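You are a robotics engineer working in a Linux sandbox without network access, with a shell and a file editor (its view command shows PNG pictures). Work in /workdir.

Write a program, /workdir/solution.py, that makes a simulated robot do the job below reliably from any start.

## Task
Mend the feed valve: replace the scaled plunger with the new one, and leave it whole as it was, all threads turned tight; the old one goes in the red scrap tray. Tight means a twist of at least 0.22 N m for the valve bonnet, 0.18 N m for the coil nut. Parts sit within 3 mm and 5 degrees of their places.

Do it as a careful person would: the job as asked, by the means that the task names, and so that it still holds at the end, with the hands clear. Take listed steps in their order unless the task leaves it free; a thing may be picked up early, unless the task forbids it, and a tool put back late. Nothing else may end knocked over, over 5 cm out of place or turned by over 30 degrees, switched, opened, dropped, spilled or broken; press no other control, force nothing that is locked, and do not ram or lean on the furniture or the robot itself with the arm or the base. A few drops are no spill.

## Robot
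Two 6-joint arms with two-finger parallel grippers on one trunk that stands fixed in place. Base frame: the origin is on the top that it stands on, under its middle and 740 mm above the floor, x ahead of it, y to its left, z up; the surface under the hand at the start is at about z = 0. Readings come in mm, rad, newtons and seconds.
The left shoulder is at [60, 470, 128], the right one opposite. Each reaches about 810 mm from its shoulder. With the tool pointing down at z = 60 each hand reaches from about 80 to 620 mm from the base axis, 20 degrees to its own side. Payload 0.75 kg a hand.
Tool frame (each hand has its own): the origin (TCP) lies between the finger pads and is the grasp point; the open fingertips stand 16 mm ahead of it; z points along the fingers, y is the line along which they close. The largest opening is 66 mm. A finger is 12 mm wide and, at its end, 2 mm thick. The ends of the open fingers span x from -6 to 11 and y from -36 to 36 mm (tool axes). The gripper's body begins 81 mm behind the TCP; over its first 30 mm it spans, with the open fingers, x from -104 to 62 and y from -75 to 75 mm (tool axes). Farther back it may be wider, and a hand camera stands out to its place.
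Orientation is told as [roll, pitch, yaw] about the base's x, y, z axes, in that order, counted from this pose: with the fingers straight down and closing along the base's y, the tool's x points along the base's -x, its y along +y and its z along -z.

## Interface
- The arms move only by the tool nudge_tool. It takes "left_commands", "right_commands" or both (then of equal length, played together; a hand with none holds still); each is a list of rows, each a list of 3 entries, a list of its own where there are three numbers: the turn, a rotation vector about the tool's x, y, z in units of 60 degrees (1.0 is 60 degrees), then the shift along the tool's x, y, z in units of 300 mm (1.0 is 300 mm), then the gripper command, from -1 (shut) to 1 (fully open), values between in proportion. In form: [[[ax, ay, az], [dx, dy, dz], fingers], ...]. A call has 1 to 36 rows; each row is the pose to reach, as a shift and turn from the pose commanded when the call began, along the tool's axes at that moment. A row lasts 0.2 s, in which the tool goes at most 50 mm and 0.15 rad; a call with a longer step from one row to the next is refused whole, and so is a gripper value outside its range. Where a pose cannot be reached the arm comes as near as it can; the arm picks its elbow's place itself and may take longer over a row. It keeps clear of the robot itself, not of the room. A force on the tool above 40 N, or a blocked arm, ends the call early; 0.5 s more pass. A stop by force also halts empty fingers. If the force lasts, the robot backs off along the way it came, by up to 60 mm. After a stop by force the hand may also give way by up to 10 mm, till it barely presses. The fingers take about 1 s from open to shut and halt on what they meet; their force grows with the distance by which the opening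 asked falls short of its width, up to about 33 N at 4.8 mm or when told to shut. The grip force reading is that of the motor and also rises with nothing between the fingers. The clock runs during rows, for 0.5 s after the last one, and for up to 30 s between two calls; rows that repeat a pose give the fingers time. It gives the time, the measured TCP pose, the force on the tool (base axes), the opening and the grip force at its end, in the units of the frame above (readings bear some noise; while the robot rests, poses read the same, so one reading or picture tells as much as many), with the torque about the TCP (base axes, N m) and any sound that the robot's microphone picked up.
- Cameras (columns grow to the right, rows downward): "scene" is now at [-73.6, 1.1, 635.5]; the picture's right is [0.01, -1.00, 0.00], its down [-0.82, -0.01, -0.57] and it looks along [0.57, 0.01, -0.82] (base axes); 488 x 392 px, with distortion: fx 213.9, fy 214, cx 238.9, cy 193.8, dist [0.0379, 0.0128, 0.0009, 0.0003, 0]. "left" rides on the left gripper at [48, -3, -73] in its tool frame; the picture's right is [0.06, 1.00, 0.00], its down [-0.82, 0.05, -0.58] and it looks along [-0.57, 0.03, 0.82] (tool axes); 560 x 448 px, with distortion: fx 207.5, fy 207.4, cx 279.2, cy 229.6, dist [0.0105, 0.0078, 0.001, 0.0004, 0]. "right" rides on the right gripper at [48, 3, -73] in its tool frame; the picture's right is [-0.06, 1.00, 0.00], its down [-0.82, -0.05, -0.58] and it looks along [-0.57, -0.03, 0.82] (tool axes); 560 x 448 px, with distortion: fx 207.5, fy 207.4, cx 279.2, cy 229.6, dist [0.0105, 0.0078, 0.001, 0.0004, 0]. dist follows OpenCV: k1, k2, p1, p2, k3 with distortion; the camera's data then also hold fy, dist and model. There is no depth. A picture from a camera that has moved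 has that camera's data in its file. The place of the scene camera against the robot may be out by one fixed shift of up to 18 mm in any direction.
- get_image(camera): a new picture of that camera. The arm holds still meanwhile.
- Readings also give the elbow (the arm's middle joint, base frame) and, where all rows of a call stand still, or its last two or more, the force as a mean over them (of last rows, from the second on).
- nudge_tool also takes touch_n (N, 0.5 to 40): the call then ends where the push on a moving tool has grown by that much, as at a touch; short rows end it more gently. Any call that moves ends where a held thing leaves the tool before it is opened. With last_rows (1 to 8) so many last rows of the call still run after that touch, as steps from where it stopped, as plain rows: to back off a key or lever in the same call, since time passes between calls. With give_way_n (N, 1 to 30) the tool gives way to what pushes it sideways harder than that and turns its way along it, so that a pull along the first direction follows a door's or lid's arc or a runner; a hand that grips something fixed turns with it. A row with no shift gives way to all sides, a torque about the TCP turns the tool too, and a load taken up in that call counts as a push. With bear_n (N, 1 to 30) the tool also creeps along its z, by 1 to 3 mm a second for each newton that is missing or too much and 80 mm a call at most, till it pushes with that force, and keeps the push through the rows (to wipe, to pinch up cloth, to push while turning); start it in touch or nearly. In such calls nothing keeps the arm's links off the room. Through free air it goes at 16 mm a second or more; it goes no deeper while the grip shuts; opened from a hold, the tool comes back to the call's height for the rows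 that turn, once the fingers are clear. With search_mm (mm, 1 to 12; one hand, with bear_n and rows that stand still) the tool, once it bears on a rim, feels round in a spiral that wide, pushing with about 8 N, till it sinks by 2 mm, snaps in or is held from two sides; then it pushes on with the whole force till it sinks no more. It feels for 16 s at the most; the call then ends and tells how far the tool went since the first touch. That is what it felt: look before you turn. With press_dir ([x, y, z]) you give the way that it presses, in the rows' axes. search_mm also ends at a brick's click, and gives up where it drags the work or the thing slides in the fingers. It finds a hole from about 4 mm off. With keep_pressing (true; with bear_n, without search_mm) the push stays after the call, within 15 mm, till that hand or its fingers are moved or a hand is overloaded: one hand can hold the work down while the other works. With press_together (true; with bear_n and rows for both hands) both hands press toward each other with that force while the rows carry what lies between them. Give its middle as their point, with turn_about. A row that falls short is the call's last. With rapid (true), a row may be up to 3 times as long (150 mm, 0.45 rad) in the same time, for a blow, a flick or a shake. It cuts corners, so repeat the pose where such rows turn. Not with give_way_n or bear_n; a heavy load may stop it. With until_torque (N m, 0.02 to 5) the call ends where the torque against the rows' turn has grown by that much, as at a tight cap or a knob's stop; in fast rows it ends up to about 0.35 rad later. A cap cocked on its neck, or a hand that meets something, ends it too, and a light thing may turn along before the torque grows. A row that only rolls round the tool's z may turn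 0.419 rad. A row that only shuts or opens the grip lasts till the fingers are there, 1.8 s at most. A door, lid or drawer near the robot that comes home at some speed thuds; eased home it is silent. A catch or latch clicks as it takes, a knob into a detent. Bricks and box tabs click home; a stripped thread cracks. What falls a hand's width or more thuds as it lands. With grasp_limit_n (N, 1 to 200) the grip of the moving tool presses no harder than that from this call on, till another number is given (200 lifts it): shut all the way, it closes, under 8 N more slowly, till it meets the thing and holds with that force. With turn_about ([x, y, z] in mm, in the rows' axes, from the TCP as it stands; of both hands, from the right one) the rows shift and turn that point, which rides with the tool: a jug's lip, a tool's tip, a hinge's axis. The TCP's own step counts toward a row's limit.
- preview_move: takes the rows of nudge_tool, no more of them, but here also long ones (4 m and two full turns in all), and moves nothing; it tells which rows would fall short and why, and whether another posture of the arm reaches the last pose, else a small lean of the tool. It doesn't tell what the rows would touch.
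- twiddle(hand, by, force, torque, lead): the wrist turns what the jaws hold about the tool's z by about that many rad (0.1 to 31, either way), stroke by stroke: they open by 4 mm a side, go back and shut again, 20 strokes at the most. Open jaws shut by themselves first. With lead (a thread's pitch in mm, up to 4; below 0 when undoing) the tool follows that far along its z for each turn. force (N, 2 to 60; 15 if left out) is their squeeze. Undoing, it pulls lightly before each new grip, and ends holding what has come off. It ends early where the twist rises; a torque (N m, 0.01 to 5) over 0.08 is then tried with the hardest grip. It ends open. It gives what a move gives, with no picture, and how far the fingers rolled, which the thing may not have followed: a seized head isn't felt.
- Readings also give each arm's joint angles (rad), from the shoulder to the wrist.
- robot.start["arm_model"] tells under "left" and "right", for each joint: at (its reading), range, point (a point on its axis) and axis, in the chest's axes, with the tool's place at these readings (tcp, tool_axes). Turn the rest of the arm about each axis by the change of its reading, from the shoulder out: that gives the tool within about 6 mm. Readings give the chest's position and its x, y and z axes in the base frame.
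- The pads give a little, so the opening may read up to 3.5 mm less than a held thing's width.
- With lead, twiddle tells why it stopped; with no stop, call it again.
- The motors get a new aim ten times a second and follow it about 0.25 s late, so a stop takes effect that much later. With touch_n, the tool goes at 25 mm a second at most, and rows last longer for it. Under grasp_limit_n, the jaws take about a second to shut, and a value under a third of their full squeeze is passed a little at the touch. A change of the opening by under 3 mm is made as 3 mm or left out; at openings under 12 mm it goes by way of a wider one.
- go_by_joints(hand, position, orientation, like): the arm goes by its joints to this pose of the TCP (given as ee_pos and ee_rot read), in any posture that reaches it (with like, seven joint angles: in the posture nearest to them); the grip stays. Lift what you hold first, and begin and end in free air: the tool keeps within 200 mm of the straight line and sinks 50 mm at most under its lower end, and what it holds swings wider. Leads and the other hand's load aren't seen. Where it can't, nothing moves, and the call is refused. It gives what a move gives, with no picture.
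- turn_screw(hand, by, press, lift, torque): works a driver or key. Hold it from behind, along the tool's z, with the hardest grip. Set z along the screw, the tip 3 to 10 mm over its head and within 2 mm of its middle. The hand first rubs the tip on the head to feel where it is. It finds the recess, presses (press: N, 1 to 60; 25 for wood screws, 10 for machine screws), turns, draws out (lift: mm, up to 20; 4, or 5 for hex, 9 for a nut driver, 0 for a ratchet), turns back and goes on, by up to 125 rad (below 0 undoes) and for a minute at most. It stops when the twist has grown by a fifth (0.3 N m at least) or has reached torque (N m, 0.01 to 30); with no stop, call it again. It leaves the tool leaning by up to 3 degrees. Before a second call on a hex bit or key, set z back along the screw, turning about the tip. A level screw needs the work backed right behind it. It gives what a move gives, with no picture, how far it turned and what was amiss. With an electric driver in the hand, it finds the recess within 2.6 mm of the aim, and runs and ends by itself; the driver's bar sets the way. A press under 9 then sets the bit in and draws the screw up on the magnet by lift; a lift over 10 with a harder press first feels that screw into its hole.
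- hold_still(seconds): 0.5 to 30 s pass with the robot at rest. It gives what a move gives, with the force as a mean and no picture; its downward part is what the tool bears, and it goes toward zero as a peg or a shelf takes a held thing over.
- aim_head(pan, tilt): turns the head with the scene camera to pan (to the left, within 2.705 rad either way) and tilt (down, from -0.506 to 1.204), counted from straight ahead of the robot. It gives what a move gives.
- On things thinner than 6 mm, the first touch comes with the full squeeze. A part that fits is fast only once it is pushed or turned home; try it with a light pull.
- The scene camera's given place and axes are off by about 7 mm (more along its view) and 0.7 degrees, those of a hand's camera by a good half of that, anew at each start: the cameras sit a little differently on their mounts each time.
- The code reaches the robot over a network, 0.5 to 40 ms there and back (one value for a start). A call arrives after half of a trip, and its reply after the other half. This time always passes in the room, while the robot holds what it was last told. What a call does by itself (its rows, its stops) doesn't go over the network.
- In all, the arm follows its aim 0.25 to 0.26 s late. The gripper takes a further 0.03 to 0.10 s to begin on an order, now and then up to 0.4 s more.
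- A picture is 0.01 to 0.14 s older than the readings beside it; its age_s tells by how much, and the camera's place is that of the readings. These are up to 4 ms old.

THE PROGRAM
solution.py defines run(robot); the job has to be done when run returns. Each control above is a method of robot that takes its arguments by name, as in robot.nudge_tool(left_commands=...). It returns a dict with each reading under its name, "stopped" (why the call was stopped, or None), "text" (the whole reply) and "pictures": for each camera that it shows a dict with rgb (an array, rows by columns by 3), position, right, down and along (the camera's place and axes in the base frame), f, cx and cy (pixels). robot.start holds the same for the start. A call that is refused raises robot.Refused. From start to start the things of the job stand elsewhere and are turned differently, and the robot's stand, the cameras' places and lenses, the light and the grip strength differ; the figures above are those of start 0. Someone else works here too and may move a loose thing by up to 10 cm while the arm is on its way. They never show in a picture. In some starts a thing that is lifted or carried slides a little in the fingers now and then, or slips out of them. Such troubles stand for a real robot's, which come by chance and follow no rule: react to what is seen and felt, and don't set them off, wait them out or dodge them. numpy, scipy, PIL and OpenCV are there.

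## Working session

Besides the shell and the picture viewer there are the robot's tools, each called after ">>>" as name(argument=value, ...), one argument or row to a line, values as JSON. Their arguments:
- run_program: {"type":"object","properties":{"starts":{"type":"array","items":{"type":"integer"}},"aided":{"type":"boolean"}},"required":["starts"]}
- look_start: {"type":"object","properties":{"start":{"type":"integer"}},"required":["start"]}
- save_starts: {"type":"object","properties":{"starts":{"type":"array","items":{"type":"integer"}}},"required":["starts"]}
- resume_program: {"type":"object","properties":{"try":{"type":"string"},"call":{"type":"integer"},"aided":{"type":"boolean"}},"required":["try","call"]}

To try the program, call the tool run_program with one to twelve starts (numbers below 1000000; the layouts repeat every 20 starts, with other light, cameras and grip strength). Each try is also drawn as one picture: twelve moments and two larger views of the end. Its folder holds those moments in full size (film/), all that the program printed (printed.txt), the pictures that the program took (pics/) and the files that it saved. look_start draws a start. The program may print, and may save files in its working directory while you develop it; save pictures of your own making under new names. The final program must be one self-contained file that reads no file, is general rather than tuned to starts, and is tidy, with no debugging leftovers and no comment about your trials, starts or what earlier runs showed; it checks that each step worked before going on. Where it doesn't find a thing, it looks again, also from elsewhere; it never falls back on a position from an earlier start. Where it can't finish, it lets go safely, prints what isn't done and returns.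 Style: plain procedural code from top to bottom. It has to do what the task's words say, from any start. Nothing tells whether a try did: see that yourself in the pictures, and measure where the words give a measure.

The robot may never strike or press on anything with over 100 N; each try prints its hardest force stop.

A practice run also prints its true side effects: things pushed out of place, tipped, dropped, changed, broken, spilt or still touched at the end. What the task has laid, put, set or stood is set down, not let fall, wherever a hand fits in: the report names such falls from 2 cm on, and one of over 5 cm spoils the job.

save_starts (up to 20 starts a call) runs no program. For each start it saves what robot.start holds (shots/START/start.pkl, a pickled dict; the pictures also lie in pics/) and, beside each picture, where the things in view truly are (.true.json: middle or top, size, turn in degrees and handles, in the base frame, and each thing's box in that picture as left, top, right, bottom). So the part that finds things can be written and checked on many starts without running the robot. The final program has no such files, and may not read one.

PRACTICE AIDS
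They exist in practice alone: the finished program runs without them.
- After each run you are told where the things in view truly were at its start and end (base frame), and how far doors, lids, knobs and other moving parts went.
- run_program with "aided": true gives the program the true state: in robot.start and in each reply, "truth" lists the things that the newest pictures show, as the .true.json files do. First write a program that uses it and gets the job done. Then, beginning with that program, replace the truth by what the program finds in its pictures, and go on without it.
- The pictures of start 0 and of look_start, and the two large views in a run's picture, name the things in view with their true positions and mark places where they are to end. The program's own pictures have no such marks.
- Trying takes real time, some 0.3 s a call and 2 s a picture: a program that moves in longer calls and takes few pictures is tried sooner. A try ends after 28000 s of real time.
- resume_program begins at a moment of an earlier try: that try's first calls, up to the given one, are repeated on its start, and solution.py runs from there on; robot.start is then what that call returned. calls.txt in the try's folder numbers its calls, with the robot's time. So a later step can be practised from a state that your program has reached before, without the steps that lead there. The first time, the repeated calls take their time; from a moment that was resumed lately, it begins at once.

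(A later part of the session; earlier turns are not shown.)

```bash
cd /workdir && cat mk.sh && wc -l src/*.py && ls && ls dev && ls runs 2>/dev/null | tail -5; cat /tmp/ed.py
```

```text
#!/bin/bash
cd /workdir; if [ -n "$1" ]; then cat src/*.py dev/hook.py dev/trace.py "$@" > solution.py; else cat src/*.py > solution.py; fi; python3 -m py_compile solution.py; cat src/*.py > dev/sol.py
   62 src/10_math.py
  174 src/20_shapes.py
  147 src/30_vision.py
  117 src/40_arm.py
  226 src/50_look.py
  202 src/55_find.py
  245 src/60_move.py
  336 src/70_handle.py
  364 src/80_job.py
 1873 total
__pycache__
dev
mk.sh
pics
runs
shots
solution.py
src
start0
G.pkl
ba.py
base0.py
base1.py
calls.py
drops.py
exp1.py
exp2.py
exp3.py
full.py
geo.py
geo0.py
hook.py
inject.py
joints.py
lib1.py
lying.py
mkacq.py
mont.py
replay.py
show.py
slides.py
sol.py
t_acq.py
t_acq2.py
t_all.py
t_ba.py
t_ba2.py
t_fallen.py
t_fit.py
t_fk.py
t_hold.py
t_hyst.py
t_inhand.py
t_kin.py
t_kin2.py
t_lying.py
t_pl.py
t_tip.py
trace.py
tw.py
twr.sh
vis0.py
zoom.py
042_start3
042_start4
043_start1
043_start6
043_start7
def sub(path, old, new):
    s=open(path).read()
    assert s.count(old)==1, (path, old, s.count(old))
    open(path,'w').write(s.replace(old,new))
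def between(path, a, b, new):
    s=open(path).read()
    assert s.count(a)==1, (path, a, s.count(a))
    i=s.index(a); j=s.index(b,i) if b else len(s)
    open(path,'w').write(s[:i]+new+s[j:])
```

```bash
cd /workdir && cat src/10_math.py src/20_shapes.py src/30_vision.py
```

```text
import math

import cv2
import numpy as np
from scipy.spatial.transform import Rotation

inv = np.linalg.inv
norm = np.linalg.norm


# ---------------------------------------------------------------- frames

def rot(v):
    return cv2.Rodrigues(np.asarray(v, float))[0]


def rotvec(R):
    return Rotation.from_matrix(R[:3, :3]).as_rotvec()


def frame(p=(0, 0, 0), R=np.eye(3)):
    M = np.eye(4)
    M[:3, :3], M[:3, 3] = R, p
    return M


def twist(d):
    return frame(d[:3], rot(d[3:]))


def untwist(M):
    return np.r_[M[:3, 3], rotvec(M)]


def apply(M, P):
    return np.asarray(P, float) @ M[:3, :3].T + M[:3, 3]


def upright(x, y, z, yaw=0.0):
    return frame((x, y, z), rot((0, 0, yaw)))


def raised(M, dz):
    return frame((0, 0, dz)) @ M


def yaw_of(M):
    return math.atan2(-M[0, 1], M[1, 1])


def wrap(a):
    return (a + math.pi) % (2 * math.pi) - math.pi


DOWN = np.diag([-1.0, 1.0, -1.0])


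def pointing(yaw=0.0, lean=0.0):
    """Tool axes for fingers that point down, leaning forward by `lean`."""
    return rot((0, 0, yaw)) @ rot((0, -lean, 0)) @ DOWN


# ---------------------------------------------------------------- shapes
# A shape is a list of convex solids. Each solid keeps its faces (to hide what
# lies behind it) and points along its edges (to be matched with a picture).
# Edge letters: t = top rim, b = bottom rim, v = sides.

def prism(foot, z0, z1, top=None, at=np.eye(4), edges="tbv", creases="", fillet=0.0,
          side_fillet=None, step=2.0, counts=None, name=""):
    n = len(foot)
    lo = np.c_[foot, np.full(n, z0)]
    hi = np.c_[foot if top is None else top, np.full(n, z1)]
    side = np.cross(np.roll(lo, -1, 0) - lo, hi - lo)
    side /= norm(side, axis=1)[:, None]
    normals = np.vstack([side, (0, 0, -1), (0, 0, 1)])
    offsets = np.r_[(side * lo).sum(1), -z0, z1]
    side_fillet = fillet if side_fillet is None else side_fillet
    rows, made = [], []
    for i in range(n):
        j = (i + 1) % n
        for kind, a, b, other, radius in (("t", hi[i], hi[j], normals[-1], fillet),
                                          ("b", lo[i], lo[j], normals[-2], fillet),
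                                          ("v", lo[i], hi[i], side[i - 1], side_fillet)):
            if kind not in edges:
                continue
            length = norm(b - a)
            count = counts[len(made)] if counts else max(1, round(length / step))
            made.append(count)
            span = 1 - min(0.5, 2 * (max(fillet, side_fillet) + 0.8) / length) if n < 9 else 1
            core = (a + b) / 2 - (side[i] + other) / (1 + side[i] @ other) * radius
            for u in ((np.arange(count) + 0.5) / count - 0.5) * span:
                rows.append(np.r_[core + u * (b - a), (b - a) / length, side[i], other,
                                  radius, kind in creases, "tbv".index(kind)])
    E = np.array(rows).reshape(-1, 15)
    E[:, :3] = apply(at, E[:, :3])
    for c in (3, 6, 9):
        E[:, c:c + 3] = E[:, c:c + 3] @ at[:3, :3].T
    normals = normals @ at[:3, :3].T
    return dict(nrm=normals, off=offsets + normals @ at[:3, 3], E=E, corners=apply(at, np.vstack([lo, hi])), cnt=made, name=name)


def oblong(x0, x1, y0, y1):
    (x0, x1), (y0, y1) = sorted((x0, x1)), sorted((y0, y1))
    return np.array([(x0, y0), (x1, y0), (x1, y1), (x0, y1)], float)


def polygon(radius, sides, phase=0.0):
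    a = np.arange(sides) * 2 * math.pi / sides + phase
    return np.c_[np.cos(a), np.sin(a)] * radius


def box(x0, x1, y0, y1, z0, z1, **options):
    return prism(oblong(x0, x1, y0, y1), z0, z1, **options)


def rod(radius, z0, z1, sides=32, top_radius=None, phase=0.0, **options):
    top = None if top_radius is None else polygon(top_radius, sides, phase)
    return prism(polygon(radius, sides, phase), min(z0, z1), max(z0, z1), top=top,
                 side_fillet=0.0, **options)


def board_shape():
    solids = [box(-170, 170, -420, 420, 0, 12, edges="t", step=10, fillet=2.2, name="board")]
    for a in (-1, 1):
        for b in (-1, 1):
            solids += [box(a * 7.7, a * 50, b * 50.5, b * 64.8, 12, 20.5, edges="t", step=4, name="cleat"),
                       box(a * 35.7, a * 50, b * 23, b * 50.5, 12, 20.5, edges="t", step=4, name="cleat2"),
                       rod(3.5, 19.5, 22.5, 12, at=frame((a * 42.8, b * 57.7, 0)), edges="t", creases="t", name="screw")]
    return solids + [rod(14.9, 12, 26.8, at=frame((-30, -170, 0)), edges="")]


def body_shape():
    ports = frame((0, 0, 37.4), rot((-math.pi / 2, 0, 0)))
    solids = [box(-34.9, 34.9, -49.8, 49.8, 12, 15.4, edges="t", step=4, name="plate"),
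              box(-20, 20, -23.8, 23.8, 15.4, 53.6, step=3, fillet=5.3, name="block"),
              box(-20.1, -19, -15.3, 15.3, 28.7, 42, creases="tbv", step=3, name="flow"),
              rod(20.5, 53, 58, edges=""), rod(14.8, 58, 73.5, edges="tv", creases="t"), hole(9.0, 73.5)]
    for b in (-1, 1):
        solids += [rod(15.7, b * 36.4, b * 53.9, 6, phase=math.pi / 6, at=ports, creases="v", name="hex"),
                   rod(9.1, b * 53.9, b * 61.8, 24, at=ports, name="cap"),
                   rod(12.2, b * 23.8, b * 36.4, 24, at=ports, edges="v", name="neck")]
    return solids


def finger_shape(opening, whole=False):
    """The two fingertips in the tool frame, or the whole fingers with a margin."""
    z, k, m = (-62, 2.6, 1.2) if whole else (-14, 1.0, 0.0)
    solids = []
    for b in (-1, 1):
        y = opening / 2
        tip = oblong(-1 - m, 8.6 + m, b * (y - m / 2), b * (y + 2.5 + m))
        root = oblong(-1 - 5.1 * k - m, 8.6 + 6.7 * k + m, b * (y - m / 2), b * (y + 2.5 + 10.6 * k + 3 * m))
        solids.append(prism(root, z, 16 + m, top=tip, edges="" if whole else "tv", step=1.5, name="tip"))
    return solids


def hole(radius, z):
    return rod(radius, z - 0.1, z + 0.1, 20, edges="t", creases="t")


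def plunger_shape():
    return [rod(5.2, 58.5, 60.7, 24, top_radius=6.9, edges="b"), rod(6.9, 60.7, 100, 24, creases="t"),
            rod(6.9, 100, 101.5, 24, top_radius=5.5, edges="t", creases="t"), rod(3.8, 101.5, 109.2, 16, edges="tv")]


# Each part's frame is that of the board when the part is in its place.
SHAPES = {
    "board": board_shape(),
    "body": body_shape(),
    "bonnet": [rod(21.2, 58, 78.8, 48), rod(9.95, 78.8, 118, edges="v", step=3),
               rod(9.95, 118, 120.6, top_radius=8, edges="t"), rod(3.9, 120.6, 143.7, 20, edges="tv", creases="t")],
    "coil": [box(-22.1, 22.1, -21.9, 21.9, 78.6, 121.8, fillet=0.5, side_fillet=4.6),
             box(-22.2, -21, -15.4, 15.4, 88.2, 111.5, creases="tbv", step=3)],
    "washer": [rod(17.95, 121.8, 129.4, 48, fillet=0.5)],
    "nut": [rod(14.15, 133.4, 143.5, 40, fillet=0.5), hole(4.1, 143.5),
            rod(7.8, 130.3, 133.4, 24, creases="tb"), rod(4.5, 130.2, 130.4, 20, edges="b", creases="b")],
    "old plunger": plunger_shape(),
    "new plunger": plunger_shape(),
    "tray": [box(-50, 50, -65, 65, 12, 16, edges="")]
            + [box(b * 47, b * 50, -65, 65, 16, 40, edges="") for b in (-1, 1)]
            + [box(-50, 50, b * 62, b * 65, 16, 40, edges="") for b in (-1, 1)],
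}

# bottom: its lowest point; grip: the height of the TCP that holds it; entry: the top of what it goes
# onto or into; rests: how high its middle is when it stands, lies on its side, is upside down.
# The bonnet lies with its top end sloping down, and is then taken by its neck (height, width).
# Threaded parts have their thread's travel (mm) and turn (rad), and the twist that is tight (N m).
PLUNGER = dict(bottom=58.5, width=14, grip=99, entry=74, rests=(26.5, 6.9), colour="steel")
PARTS = {
    "nut": dict(bottom=129.7, width=28.3, grip=149, entry=145, rests=(8.8, 14.15, 5.0), colour="brass",
                travel=7.8, turn=39.0, tight=0.18),
    "washer": dict(bottom=121.8, width=36, grip=138.8, entry=145, rests=(3.8,), colour="green"),
    "coil": dict(bottom=78.6, width=44, grip=103, entry=145, rests=(21.6,), colour="black"),
    "bonnet": dict(bottom=58, width=43, grip=79, entry=111, rests=(10.4, 23.2), colour="brass",
                   slope=0.26, neck=(100, 20), travel=6.0, turn=18.8, tight=0.22),
    "old plunger": PLUNGER,
    "new plunger": PLUNGER,
}
PAD_MIDDLE = 3.8
# Rings that tell a standing part: colour, height, inner and outer radius, weight.
PLUNGER_MARKS = [("steel", 102, 0, 6, 1), ("steel", 102, 10, 15, -1), ("brass", 70, 0, 25, -2)]
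MARKS = {
    "nut": [("brass", 143.5, 6, 12.5, 1), ("brass", 143.5, 17, 22, -1)],
    "washer": [("green", 129.4, 7, 16, 1), ("green", 129.4, 20, 25, -1)],
    "coil": [("black", 121.8, 12, 20, 1), ("black", 121.8, 33, 38, -1)],
    "bonnet": [("brass", 78.8, 13, 19.5, 0.7), ("steel", 120.6, 0, 8, 0.5), ("brass", 78.8, 27, 32, -0.7)],
    "old plunger": PLUNGER_MARKS,
    "new plunger": PLUNGER_MARKS,
}
BOARD_TOP, TRAY_FLOOR = 12.0, 16.0


def middle_of(name):
    return np.array([0, 0, PARTS[name]["bottom"] + PARTS[name]["rests"][0]])


def handle_of(name):
    """The point by which a fallen part is taken."""
    return np.array([0, 0, PARTS[name]["neck"][0]]) if "neck" in PARTS[name] else middle_of(name)


def quarters(pose):
    """By how many quarter turns a pose is tipped over."""
    return round(math.acos(np.clip(pose[2, 2], -1, 1)) / (math.pi / 2))


def rest_frame(name, tipped):
    """A part's pose over its foot when it rests, tipped forward by so many quarter turns."""
    angle = tipped * (math.pi / 2 + PARTS[name].get("slope", 0))
    return frame((0, 0, PARTS[name]["rests"][tipped]), rot((0, angle, 0))) @ frame(-middle_of(name))


def resting(name, xy, yaw=0.0, floor=BOARD_TOP, tipped=0):
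    return upright(*xy, floor, yaw) @ rest_frame(name, tipped)


# ---------------------------------------------------------------- pictures

def prepare(picture):
    """Add brightness and two colour differences, in which edges are sought."""
    cam = dict(picture)
    x = 20 * np.sqrt(cv2.GaussianBlur(cam["rgb"].astype(np.float32), (0, 0), 0.6) + 8)
    cam["tones"] = np.dstack([x.mean(2), 1.6 * (x[..., 0] - x[..., 1]), 1.3 * (x[..., 1] - x[..., 2])])
    cam["size"] = np.array(cam["rgb"].shape[1::-1])
    return cam


def given_pose(cam):
    axes = np.array([cam["right"], cam["down"], cam["along"]]).T
    return frame(cam["position"], Rotation.from_matrix(axes).as_matrix())


def project(cam, P):
    z = np.maximum(P[..., 2], 1.0)
    x, y = P[..., 0] / z, P[..., 1] / z
    r2 = np.minimum(x * x + y * y, 4)
    k1, k2, p1, p2, k3 = cam["dist"]
    g = 1 + r2 * (k1 + r2 * (k2 + r2 * k3))
    return np.stack([(x * g + 2 * p1 * x * y + p2 * (r2 + 2 * x * x)) * cam["f"] + cam["cx"],
                     (y * g + p1 * (r2 + 2 * y * y) + 2 * p2 * x * y) * cam["fy"] + cam["cy"]], -1)


def entry(solid, eye, rays):
    """How far along each ray from the eye it enters the solid (inf: it misses)."""
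    slope = rays @ solid["nrm"].T
    slope[np.abs(slope) < 1e-9] = 1e-9
    t = (solid["off"] - 0.05 - solid["nrm"] @ eye) / slope
    first = np.where(slope < 0, t, -np.inf).max(1)
    last = np.where(slope > 0, t, np.inf).min(1)
    return np.where((first < last) & (last > 0), first, np.inf)


def outline(cam, shape, M, others=()):
    """Edge points of a shape at pose M (camera frame) that nothing hides.

    Columns: point, direction along the edge, outward direction, solid."""
    eye = inv(M)[:3, 3]
    found = []
    for i, solid in enumerate(shape):
        E = solid["E"]
        a = ((eye - E[:, :3]) * E[:, 6:9]).sum(1)
        b = ((eye - E[:, :3]) * E[:, 9:12]).sum(1)
        rim = a * b < 0
        k = np.nonzero(rim | ((a > 0) & (b > 0) & (E[:, 13] > 0)))[0]
        out = E[k, 6:9] * np.where(rim, abs(b), 1)[k, None] + E[k, 9:12] * np.where(rim, abs(a), 1)[k, None]
        out /= norm(out, axis=1)[:, None]
        found.append(np.c_[E[k, :3] + out * E[k, 12:13], E[k, 3:6], out, np.full(len(k), i), k, rim[k], E[k, 14]])
    O = np.vstack(found)
    P = apply(M, O[:, :3])
    uv = project(cam, P)
    inside = (P[:, 2] > 15) & ((uv > 5) & (uv < cam["size"] - 6)).all(1)
    O, P = O[inside], P[inside]
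    seen = np.ones(len(O), bool)
    limit = 1 - 0.4 / norm(P, axis=1)
    for solids, pose in [(shape, M), *others]:
        back = inv(pose)
        rays = P @ back[:3, :3].T
        for i, solid in enumerate(solids):
            hidden = entry(solid, back[:3, 3], rays) < limit
            seen &= ~(hidden & (O[:, 9] != i)) if pose is M else ~hidden
    return O[seen]


def across(cam, M, O):
    """Pixels of edge points, and unit vectors across their edges (outward)."""
    P = apply(M, O[:, :3])
    uv = project(cam, P)
    t = project(cam, P + 0.3 * O[:, 3:6] @ M[:3, :3].T) - uv
    n = t[:, ::-1] * (-1, 1) / (norm(t, axis=1)[:, None] + 1e-9)
    out = project(cam, P + 0.3 * O[:, 6:9] @ M[:3, :3].T) - uv
    return uv, n * np.where((out * n).sum(1) < 0, -1, 1)[:, None]


def match_edges(cam, M, O, reach):
    """For each edge point the picture's edge within about `reach` pixels, and its weight."""
    uv, n = across(cam, M, O)
    half = math.ceil(2.5 * reach) + 1.5
    s = np.arange(-half, half + 0.1, 0.5)
    profile = 0
    for k in (-1, 0, 1):
        g = (uv[:, None] + s[None, :, None] * n[:, None] + k * (n[:, ::-1] * (1, -1))[:, None]).astype(np.float32)
        profile += cv2.remap(cam["tones"], g[..., 0], g[..., 1], cv2.INTER_CUBIC,
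                             borderMode=cv2.BORDER_REPLICATE) / 3
    m, s = norm(profile[:, 2:] - profile[:, :-2], axis=2), s[1:-1]
    peak = (m[:, 1:-1] >= m[:, :-2]) & (m[:, 1:-1] > m[:, 2:])
    merit = np.sqrt(m[:, 1:-1]) * peak * np.exp(-0.5 * (s[1:-1] / (1.3 * reach)) ** 2)
    i, k = np.arange(len(O)), merit.argmax(1) + 1
    a, b, c = m[i, k - 1], m[i, k], m[i, k + 1]
    weight = np.clip((b - 3) / 9, 0, 1) * peak.any(1)
    shift = np.where(weight > 0, s[k] + 0.25 * (a - c) / np.minimum(a - 2 * b + c, -1e-6), 0)
    return uv + shift[:, None] * n, n, weight


def edge_maps(cam):
    """Edge strength of the picture for eight directions."""
    if "maps" not in cam:
        tones = cv2.GaussianBlur(cam["tones"], (0, 0), 0.8)
        gx, gy = cv2.Sobel(tones, -1, 1, 0) / 8, cv2.Sobel(tones, -1, 0, 1) / 8
        total = np.sqrt((gx * gx + gy * gy).sum(2)) + 1e-3
        maps = []
        for a in np.arange(8) * math.pi / 8:
            m = np.minimum(total / 10, 1) * (norm(gx * math.cos(a) + gy * math.sin(a), axis=2) / total) ** 6
            m = cv2.GaussianBlur(cv2.dilate(m, np.ones((3, 3))), (0, 0), 1.2)
            maps.append(m - 0.7 * cv2.blur(m, (21, 21)))
        cam["maps"] = np.array(maps)
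    return cam["maps"]


def likeliest(cam, M, O, poses, count, apart=4.0):
    """Of many poses near M, the few distinct ones whose edges best lie on the picture's."""
    O = O[::max(1, len(O) // 160)]
    maps = edge_maps(cam)
    n = across(cam, M, O)[1]
    way = np.round(np.arctan2(n[:, 1], n[:, 0]) / (math.pi / 8)).astype(int) % 8
    scores, marks = [], []
    for k in range(0, len(poses), 400):
        some = poses[k:k + 400]
        uv = project(cam, O[:, :3] @ some[:, :3, :3].transpose(0, 2, 1) + some[:, None, :3, 3])
        u = np.clip(np.round(uv).astype(int), 0, cam["size"] - 1)
        scores.append((maps[way, u[..., 1], u[..., 0]] * (abs(u - uv) < 1).all(2)).mean(1))
        marks.append(uv[:, ::max(1, len(O) // 8)])
    scores, marks = np.concatenate(scores), np.concatenate(marks)
    best = []
    for _ in range(count):
        i = scores.argmax()
        best.append(poses[i])
        scores[norm(marks - marks[i], axis=2).mean(1) < apart] = -9
    return best


def grid(x=(0,), y=(0,), z=(0,), rx=(0,), ry=(0,), rz=(0,)):
    """All small moves with these shifts (mm) and turns (degrees)."""
    g = np.array(np.meshgrid(x, y, z, rx, ry, rz), float).reshape(6, -1).T
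    moves = np.tile(np.eye(4), (len(g), 1, 1))
    moves[:, :3, 3] = g[:, :3]
    moves[:, :3, :3] = Rotation.from_rotvec(np.radians(g[:, 3:])).as_matrix()
    return moves


def spread(half, step):
    return np.arange(-round(half / step), round(half / step) + 1) * step
```

```bash
cd /workdir && cat src/40_arm.py src/50_look.py
```

```text
# ---------------------------------------------------------------- arm model
# The joint readings are off by some degrees, so each arm carries a vector of
# errors that every picture of its camera refines.

JOINTS = [0, 1, 3, 4, 5, 6]
BASE, OFFSET, SAG, PLAY, MOUNT = slice(0, 6), slice(6, 12), slice(12, 18), slice(18, 24), slice(24, 30)
DEGREE = math.pi / 180
PLAY_SIGMA = np.array([0.1, 0.1, 0.15, 0.2, 0.2, 0.3]) * DEGREE
ERROR_SIGMA = np.r_[15, 15, 1, 0.002, 0.002, 0.02,
                    np.array([2, 1, 1.5, 3.5, 2, 3.5]) * DEGREE,
                    np.array([0.01, 0.7, 1.5, 1.5, 1.5, 0.01]) * DEGREE,
                    PLAY_SIGMA, 3, 3, 3, np.full(3, 0.3 * DEGREE)]

ARMS = {}
THINGS = {}
NOW = {}


def read_pose(reply, hand):
    R = Rotation.from_euler("xyz", reply[hand + "_ee_rot"]).as_matrix()
    return frame(reply[hand + "_ee_pos"], R @ DOWN)


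def note(reply):
    NOW["reply"] = reply
    for hand, arm in ARMS.items():
        arm["q"] = np.array(reply[hand + "_joint angles"])[JOINTS] * arm["signs"]
        arm["width"] = reply[hand + "_grip_width"]
    return reply


def set_up_arm(start, hand):
    """Take over the arm's model, with the wrist's roll counted about the tool's z."""
    model, chest = start["arm_model"][hand], np.array(start["chest position"])
    axes = np.array(model["axis"])[JOINTS]
    signs = np.r_[np.ones(5), np.sign(axes[5] @ model["tool_axes"][2])]
    ARMS[hand] = dict(
        hand=hand, signs=signs, zero=np.array(model["at"])[JOINTS] * signs,
        axes=axes * (signs / norm(axes, axis=1))[:, None],
        points=np.array(model["point"])[JOINTS] + chest, limits=np.array(model["range"])[JOINTS],
        tool=frame(model["tcp"] + chest, Rotation.from_matrix(np.array(model["tool_axes"]).T).as_matrix()),
        mount=inv(read_pose(start, hand)) @ given_pose(start["pictures"][hand]),
        errors=np.zeros(30), cover=np.diag(ERROR_SIGMA ** 2), lead=np.zeros((2, 6)), grip=1.0, holds=None,
        looked_from=np.zeros(6))


def forward(arm, q):
    """Tool pose and Jacobian of the ideal arm in the base frame."""
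    M, axes, points = np.eye(4), [], []
    for axis, point, angle in zip(arm["axes"], arm["points"], q - arm["zero"]):
        axes.append(M[:3, :3] @ axis)
        points.append(apply(M, point))
        R = rot(axis * angle)
        M = M @ frame(point - R @ point, R)
    M = M @ arm["tool"]
    return M, np.vstack([np.cross(axes, M[:3, 3] - np.array(points)).T, np.array(axes).T])


def gravity_load(arm, q):
    M, J = forward(arm, q)
    return (J[3:].T @ np.cross(M[:3, 2], (0, 0, 100)) - J[2]) / 500


def tool_pose(arm, q=None, errors=None):
    """Where the tool truly is, in the board's frame, at these joint readings."""
    q = arm["q"] if q is None else q
    e = arm["errors"] if errors is None else errors
    true_q = q + e[OFFSET] + e[PLAY] + e[SAG] * gravity_load(arm, q)
    return twist(e[BASE]) @ NOW["base"] @ forward(arm, true_q)[0]


def mount_pose(arm, errors=None):
    return arm["mount"] @ twist((arm["errors"] if errors is None else errors)[MOUNT])


def camera_pose(arm, errors=None):
    return tool_pose(arm, None, errors) @ mount_pose(arm, errors)


def true_jacobian(arm, q):
    J, R = forward(arm, q + arm["errors"][OFFSET])[1], NOW["base"][:3, :3]
    return np.vstack([R @ J[:3], R @ J[3:]])


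def shoulder(arm):
    return apply(twist(arm["errors"][BASE]) @ NOW["base"], arm["points"][1])


def reaching(arm, p):
    """The direction from the shoulder to a point, and the least lean of the tool that reaches it with ease."""
    d = np.asarray(p, float) - shoulder(arm)
    lean = 0.0
    while lean < 1.2 and math.hypot(norm(d[:2]) - 200 * math.sin(lean), d[2] + 200 * math.cos(lean)) > 572:
        lean += 0.02
    return math.atan2(d[1], d[0]), lean


def hovering(arm, p, yaw=0.0):
    """A tool pose at this point, as nearly upright as the arm's reach allows."""
    outward, lean = reaching(arm, p)
    return frame(p, pointing(outward, lean) @ rot((0, 0, outward - yaw)))


def joints_for(arm, goal, q):
    """Joint readings at which the tool is truly at the goal, or None."""
    low, high = arm["limits"].T + np.outer((1, -1), (0.03, 0.03, 0.12, 0.03, 0.03, 0.03))
    for _ in range(40):
        M = tool_pose(arm, q)
        miss = np.r_[goal[:3, 3] - M[:3, 3], 200 * rotvec(goal[:3, :3] @ M[:3, :3].T)]
        if abs(miss).max() < 0.02:
            return q
        J = true_jacobian(arm, q) * np.array([[1], [1], [1], [200], [200], [200]])
        step = np.linalg.solve(J.T @ J + 4 * np.eye(6), J.T @ miss)
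        q = np.clip(q + step * min(1, 0.4 / abs(step).max()), low, high)
    return None


# ---------------------------------------------------------------- looking
# THINGS holds each thing's pose: in the board's frame or, while a hand holds
# it, in that hand's tool frame. One fit moves the arm's errors and the things'
# poses together until the shapes' edges lie on the picture's.

FIXED = (1e-3,) * 3 + (1e-5,) * 3
IN_NEST = (0.25, 0.25, 1e-3, 1e-5, 1e-5, 0.004)
ON_VALVE = (0.3, 0.3, 0.3, 0.002, 0.002, 0.02)
ON_AXIS = (0.4, 0.4, 3, 0.002, 0.002, 0.05)
IN_BORE = (0.4, 0.4, 0.3, 0.02, 0.02, 0.01)
STANDING = (3, 3, 0.05, 1e-4, 1e-4, 0.1)
LEANING = (3, 3, 3, 0.2, 0.2, 0.1)
JUST_TAKEN = (1, 0.5, 0.7, 0.005, 0.01, 0.02)
IN_HAND = (0.3, 0.3, 2, 0.003, 0.008, 0.01)


def add_thing(name, pose, freedom):
    THINGS[name] = dict(shape=SHAPES[name], pose=pose, freedom=freedom, hand=None, fallen=False)


def place_of(name):
    thing = THINGS[name]
    return tool_pose(ARMS[thing["hand"]]) @ thing["pose"] if thing["hand"] else thing["pose"]


def view_of(arm, errors, poses):
    """Shapes and their poses in the arm's camera."""
    to_camera, from_tool = inv(camera_pose(arm, errors)), inv(mount_pose(arm, errors))
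    view = {name: (THINGS[name]["shape"], (from_tool if THINGS[name]["hand"] else to_camera) @ pose)
            for name, pose in poses.items()}
    view["fingers"] = (NOW["fingers"], from_tool)
    view["tips"] = (NOW["tips"], from_tool)
    return view


def poses_for(arm):
    return {name: thing["pose"] for name, thing in THINGS.items() if thing["hand"] in (None, arm["hand"])}


def outline_in(cam, view, name):
    others = [view[other] for other in view if other not in (name, "tips")] if name != "tips" else []
    return outline(cam, *view[name], others)


def pivot_of(name, pose):
    """The frame that a thing's freedom is counted in: between the fingers, or at its foot."""
    if name not in PARTS:
        return np.eye(4)
    return frame((0, 0, PARTS[name]["grip"])) if THINGS[name]["hand"] else inv(rest_frame(name, quarters(pose)))


def fit(arm, cam, names, reaches, errors=None, poses=None, freedom=None):
    """Fit the named things and the arm's errors to one picture.

    Optional are a first guess of errors and poses, and another freedom for the thing named last."""
    errors = arm["errors"] if errors is None else errors
    poses = {**poses_for(arm), **(poses or {})}
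    loose = [name for name in names if name in THINGS]
    pivots = {name: pivot_of(name, poses[name]) for name in loose}
    anchors = {name: inv(poses[name] @ pivots[name]) for name in loose}
    prior = np.zeros((30 + 6 * len(loose),) * 2)
    prior[:30, :30] = inv(arm["cover"])
    freedoms = [freedom if freedom and name == names[-1] else THINGS[name]["freedom"] for name in loose]
    prior[30:, 30:] = np.diag(np.array(freedoms, float).ravel() ** -2)
    steps = np.diag(ERROR_SIGMA / 100)
    here, mounted = inv(camera_pose(arm, errors)), inv(mount_pose(arm, errors))
    by_arm = np.array([untwist(here @ camera_pose(arm, errors + s)) / s.sum() for s in steps]).T
    by_mount = np.array([untwist(mounted @ mount_pose(arm, errors + s)) / s.sum() for s in steps]).T
    for turn, reach in enumerate(reaches):
        view = view_of(arm, errors, poses)
        if turn % 2 == 0:
            outlines = {name: outline_in(cam, view, name) for name in names}
            outlines = {name: O for name, O in outlines.items() if len(O) > 5}
        matches = {name: match_edges(cam, view[name][1], O, reach) for name, O in outlines.items()}
        for _ in range(3):
            view = view_of(arm, errors, poses)
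            moved = np.concatenate([errors - arm["errors"]]
                                   + [untwist(anchors[name] @ poses[name] @ pivots[name]) for name in loose])
            H, slope, quality, misses = prior.copy(), prior @ moved, dict.fromkeys(names, 0.0), {}
            for name, (target, n, weight) in matches.items():
                X, M = outlines[name][:, :3], view[name][1]
                P = apply(M, X)
                slack = np.maximum(1, 125 / P[:, 2])
                miss = ((project(cam, P) - target) * n).sum(1) / slack
                g = np.c_[n, -(n * P[:, :2]).sum(1) / P[:, 2]] * (cam["f"] / P[:, 2] / slack)[:, None]
                J = np.zeros((len(X), len(H)))
                rides = name == "tips" or THINGS[name]["hand"]
                J[:, :30] = -np.c_[g, np.cross(P, g)] @ (by_mount if rides else by_arm)
                if name in loose:
                    k = 30 + 6 * loose.index(name)
                    pull = g @ (M @ pivots[name])[:3, :3]
                    J[:, k:k + 6] = np.c_[pull, np.cross(apply(inv(pivots[name]), X), pull)]
                w = weight / (1 + (miss / (0.45 * reach)) ** 2) ** 2
                H += (J.T * w) @ J
                slope += (J.T * w) @ miss
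                quality[name] = float((weight * (abs(miss) < 0.8)).mean())
                misses[name] = miss
            step = -np.linalg.solve(H, slope)
            errors = errors + step[:30]
            for k, name in enumerate(loose):
                poses[name] = poses[name] @ pivots[name] @ twist(step[30 + 6 * k:36 + 6 * k]) @ inv(pivots[name])
    return dict(errors=errors, poses=poses, cover=inv(H)[:30, :30], quality=quality,
                count={name: len(outlines.get(name, ())) for name in names},
                outlines=outlines, matches=matches, misses=misses)


def accept(arm, result, names=None):
    arm["errors"], arm["cover"] = result["errors"], result["cover"]
    for name in result["quality"] if names is None else names:
        if name in THINGS:
            THINGS[name]["pose"] = result["poses"][name]


def allow_shift(arm, size):
    """Allow that the board has slid by about this much."""
    arm["cover"] = arm["cover"] + np.diag(np.r_[size, size, 0, 0, 0, size / 400, np.zeros(24)] ** 2)


def snap(robot, arm):
    """Take a picture. The joints' play is no longer known where they have moved."""
    cam = prepare(robot.get_image(camera=arm["hand"])["pictures"][arm["hand"]])
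    keep = np.ones(30)
    keep[PLAY] = 0.9 * np.exp(-abs(arm["q"] - arm["looked_from"]) / 0.15)
    arm["errors"] = arm["errors"] * keep
    arm["cover"] = arm["cover"] * np.outer(keep, keep) + np.diag((1 - keep ** 2) * ERROR_SIGMA ** 2)
    arm["looked_from"] = arm["q"]
    allow_shift(arm, 0.15)
    NOW["fingers"], NOW["tips"] = finger_shape(arm["width"], whole=True), finger_shape(arm["width"])
    return cam


def errors_for(arm, camera):
    """The likeliest errors of the arm that put its camera at this pose."""
    errors = arm["errors"]
    for _ in range(3):
        here = inv(camera_pose(arm, errors))
        J = np.array([untwist(here @ camera_pose(arm, errors + s)) / s.sum() for s in np.diag(ERROR_SIGMA / 100)]).T
        gain = arm["cover"] @ J.T @ inv(J @ arm["cover"] @ J.T + np.diag([25] * 3 + [1e-7] * 3))
        errors = errors + gain @ untwist(here @ camera)
    return errors


def landmarks():
    return [name for name, thing in THINGS.items() if thing["freedom"] in (FIXED, IN_NEST, ON_VALVE)]


def fixtures(arm):
    """The landmarks, where the camera is near enough to the valve to see them well."""
    return landmarks() if norm(tool_pose(arm)[:2, 3]) < 260 else ["board"]


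def overall(result):
    counts = result["count"]
    return sum(result["quality"][n] * counts[n] for n in counts) / max(30, sum(counts.values()))


def landmark_edges(arm, cam, errors):
    """The board's pose in the camera, and the landmarks' edge points in the board's frame."""
    view, edges = view_of(arm, errors, poses_for(arm)), []
    for name in landmarks():
        O, P = outline_in(cam, view, name), THINGS[name]["pose"]
        edges.append(np.c_[apply(P, O[:, :3]), O[:, 3:6] @ P[:3, :3].T, O[:, 6:9] @ P[:3, :3].T])
    return view["board"][1], np.vstack(edges)


def take_bearings(arm, cam, wide=False):
    """Find the camera's true pose from the board and the valve. Tells whether that worked."""
    def fit_from(guess):
        return fit(arm, cam, landmarks(), (4, 3, 2, 1.5, 1, 1), errors_for(arm, inv(guess)))

    M, edges = landmark_edges(arm, cam, arm["errors"])
    if len(edges) < 20:
        return False
    result = fit(arm, cam, landmarks(), (3, 2, 1.5, 1))
    if wide or overall(result) < 0.6:
        half = 16 if wide else 4
        turns = grid(rx=spread(half, 0.8), ry=spread(half, 0.8), rz=spread(0.5 * half, 2))
        tilts = grid(rx=spread(10, 1.25), ry=spread(10, 1.25), rz=spread(4, 2))
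        orbits = np.vstack([frame((0, 0, z)) @ tilts @ frame((0, 0, -z)) for z in (15, 70, 125)])
        for guess in likeliest(cam, M, edges, turns @ M, 4 if wide else 2):
            if wide:
                guess = likeliest(cam, M, edges, guess @ orbits, 1)[0]
            result = max(result, fit_from(guess), key=overall)
        if wide:
            M, edges = landmark_edges(arm, cam, result["errors"])
            result = max(result, *map(fit_from, likeliest(cam, M, edges, M @ orbits, 2)), key=overall)
    report(arm, cam, result)
    if overall(result) < (0.6 if wide else 0.5):
        return False
    accept(arm, result)
    return True


def find_fingertips(arm, cam):
    """Find how the camera sits on the hand."""
    shape, M = view_of(arm, arm["errors"], {})["tips"]
    results = []
    for guess in likeliest(cam, M, outline(cam, shape, M), M @ grid(*[spread(9, 1)] * 3), 3):
        errors = arm["errors"].copy()
        errors[MOUNT] = untwist(inv(arm["mount"]) @ inv(guess))
        results.append(fit(arm, cam, ["tips"], (3, 2, 1.5, 1), errors))
    result = max(results, key=overall)
    report(arm, cam, result)
    if overall(result) < 0.75:
        return False
    accept(arm, result)
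    return True


def find_board(picture):
    """The board's rough pose in the base frame, from a picture of the scene camera."""
    cam = prepare(picture)
    to_camera = inv(given_pose(cam))
    shape = [solid for name in ("board", "body", "coil", "washer", "nut") for solid in SHAPES[name]]
    M = to_camera @ frame((350, 0, 0))
    O = outline(cam, shape, M)
    rim = O[:, 9] == 0
    O = np.vstack([O[rim][::2], O[~rim][::max(1, (~rim).sum() // 60)]])
    guesses = M @ grid(spread(120, 6), spread(240, 6), rz=spread(12, 3))
    return inv(to_camera) @ likeliest(cam, M, O, guesses, 1)[0]


def report(arm, cam, result):
    pass
```

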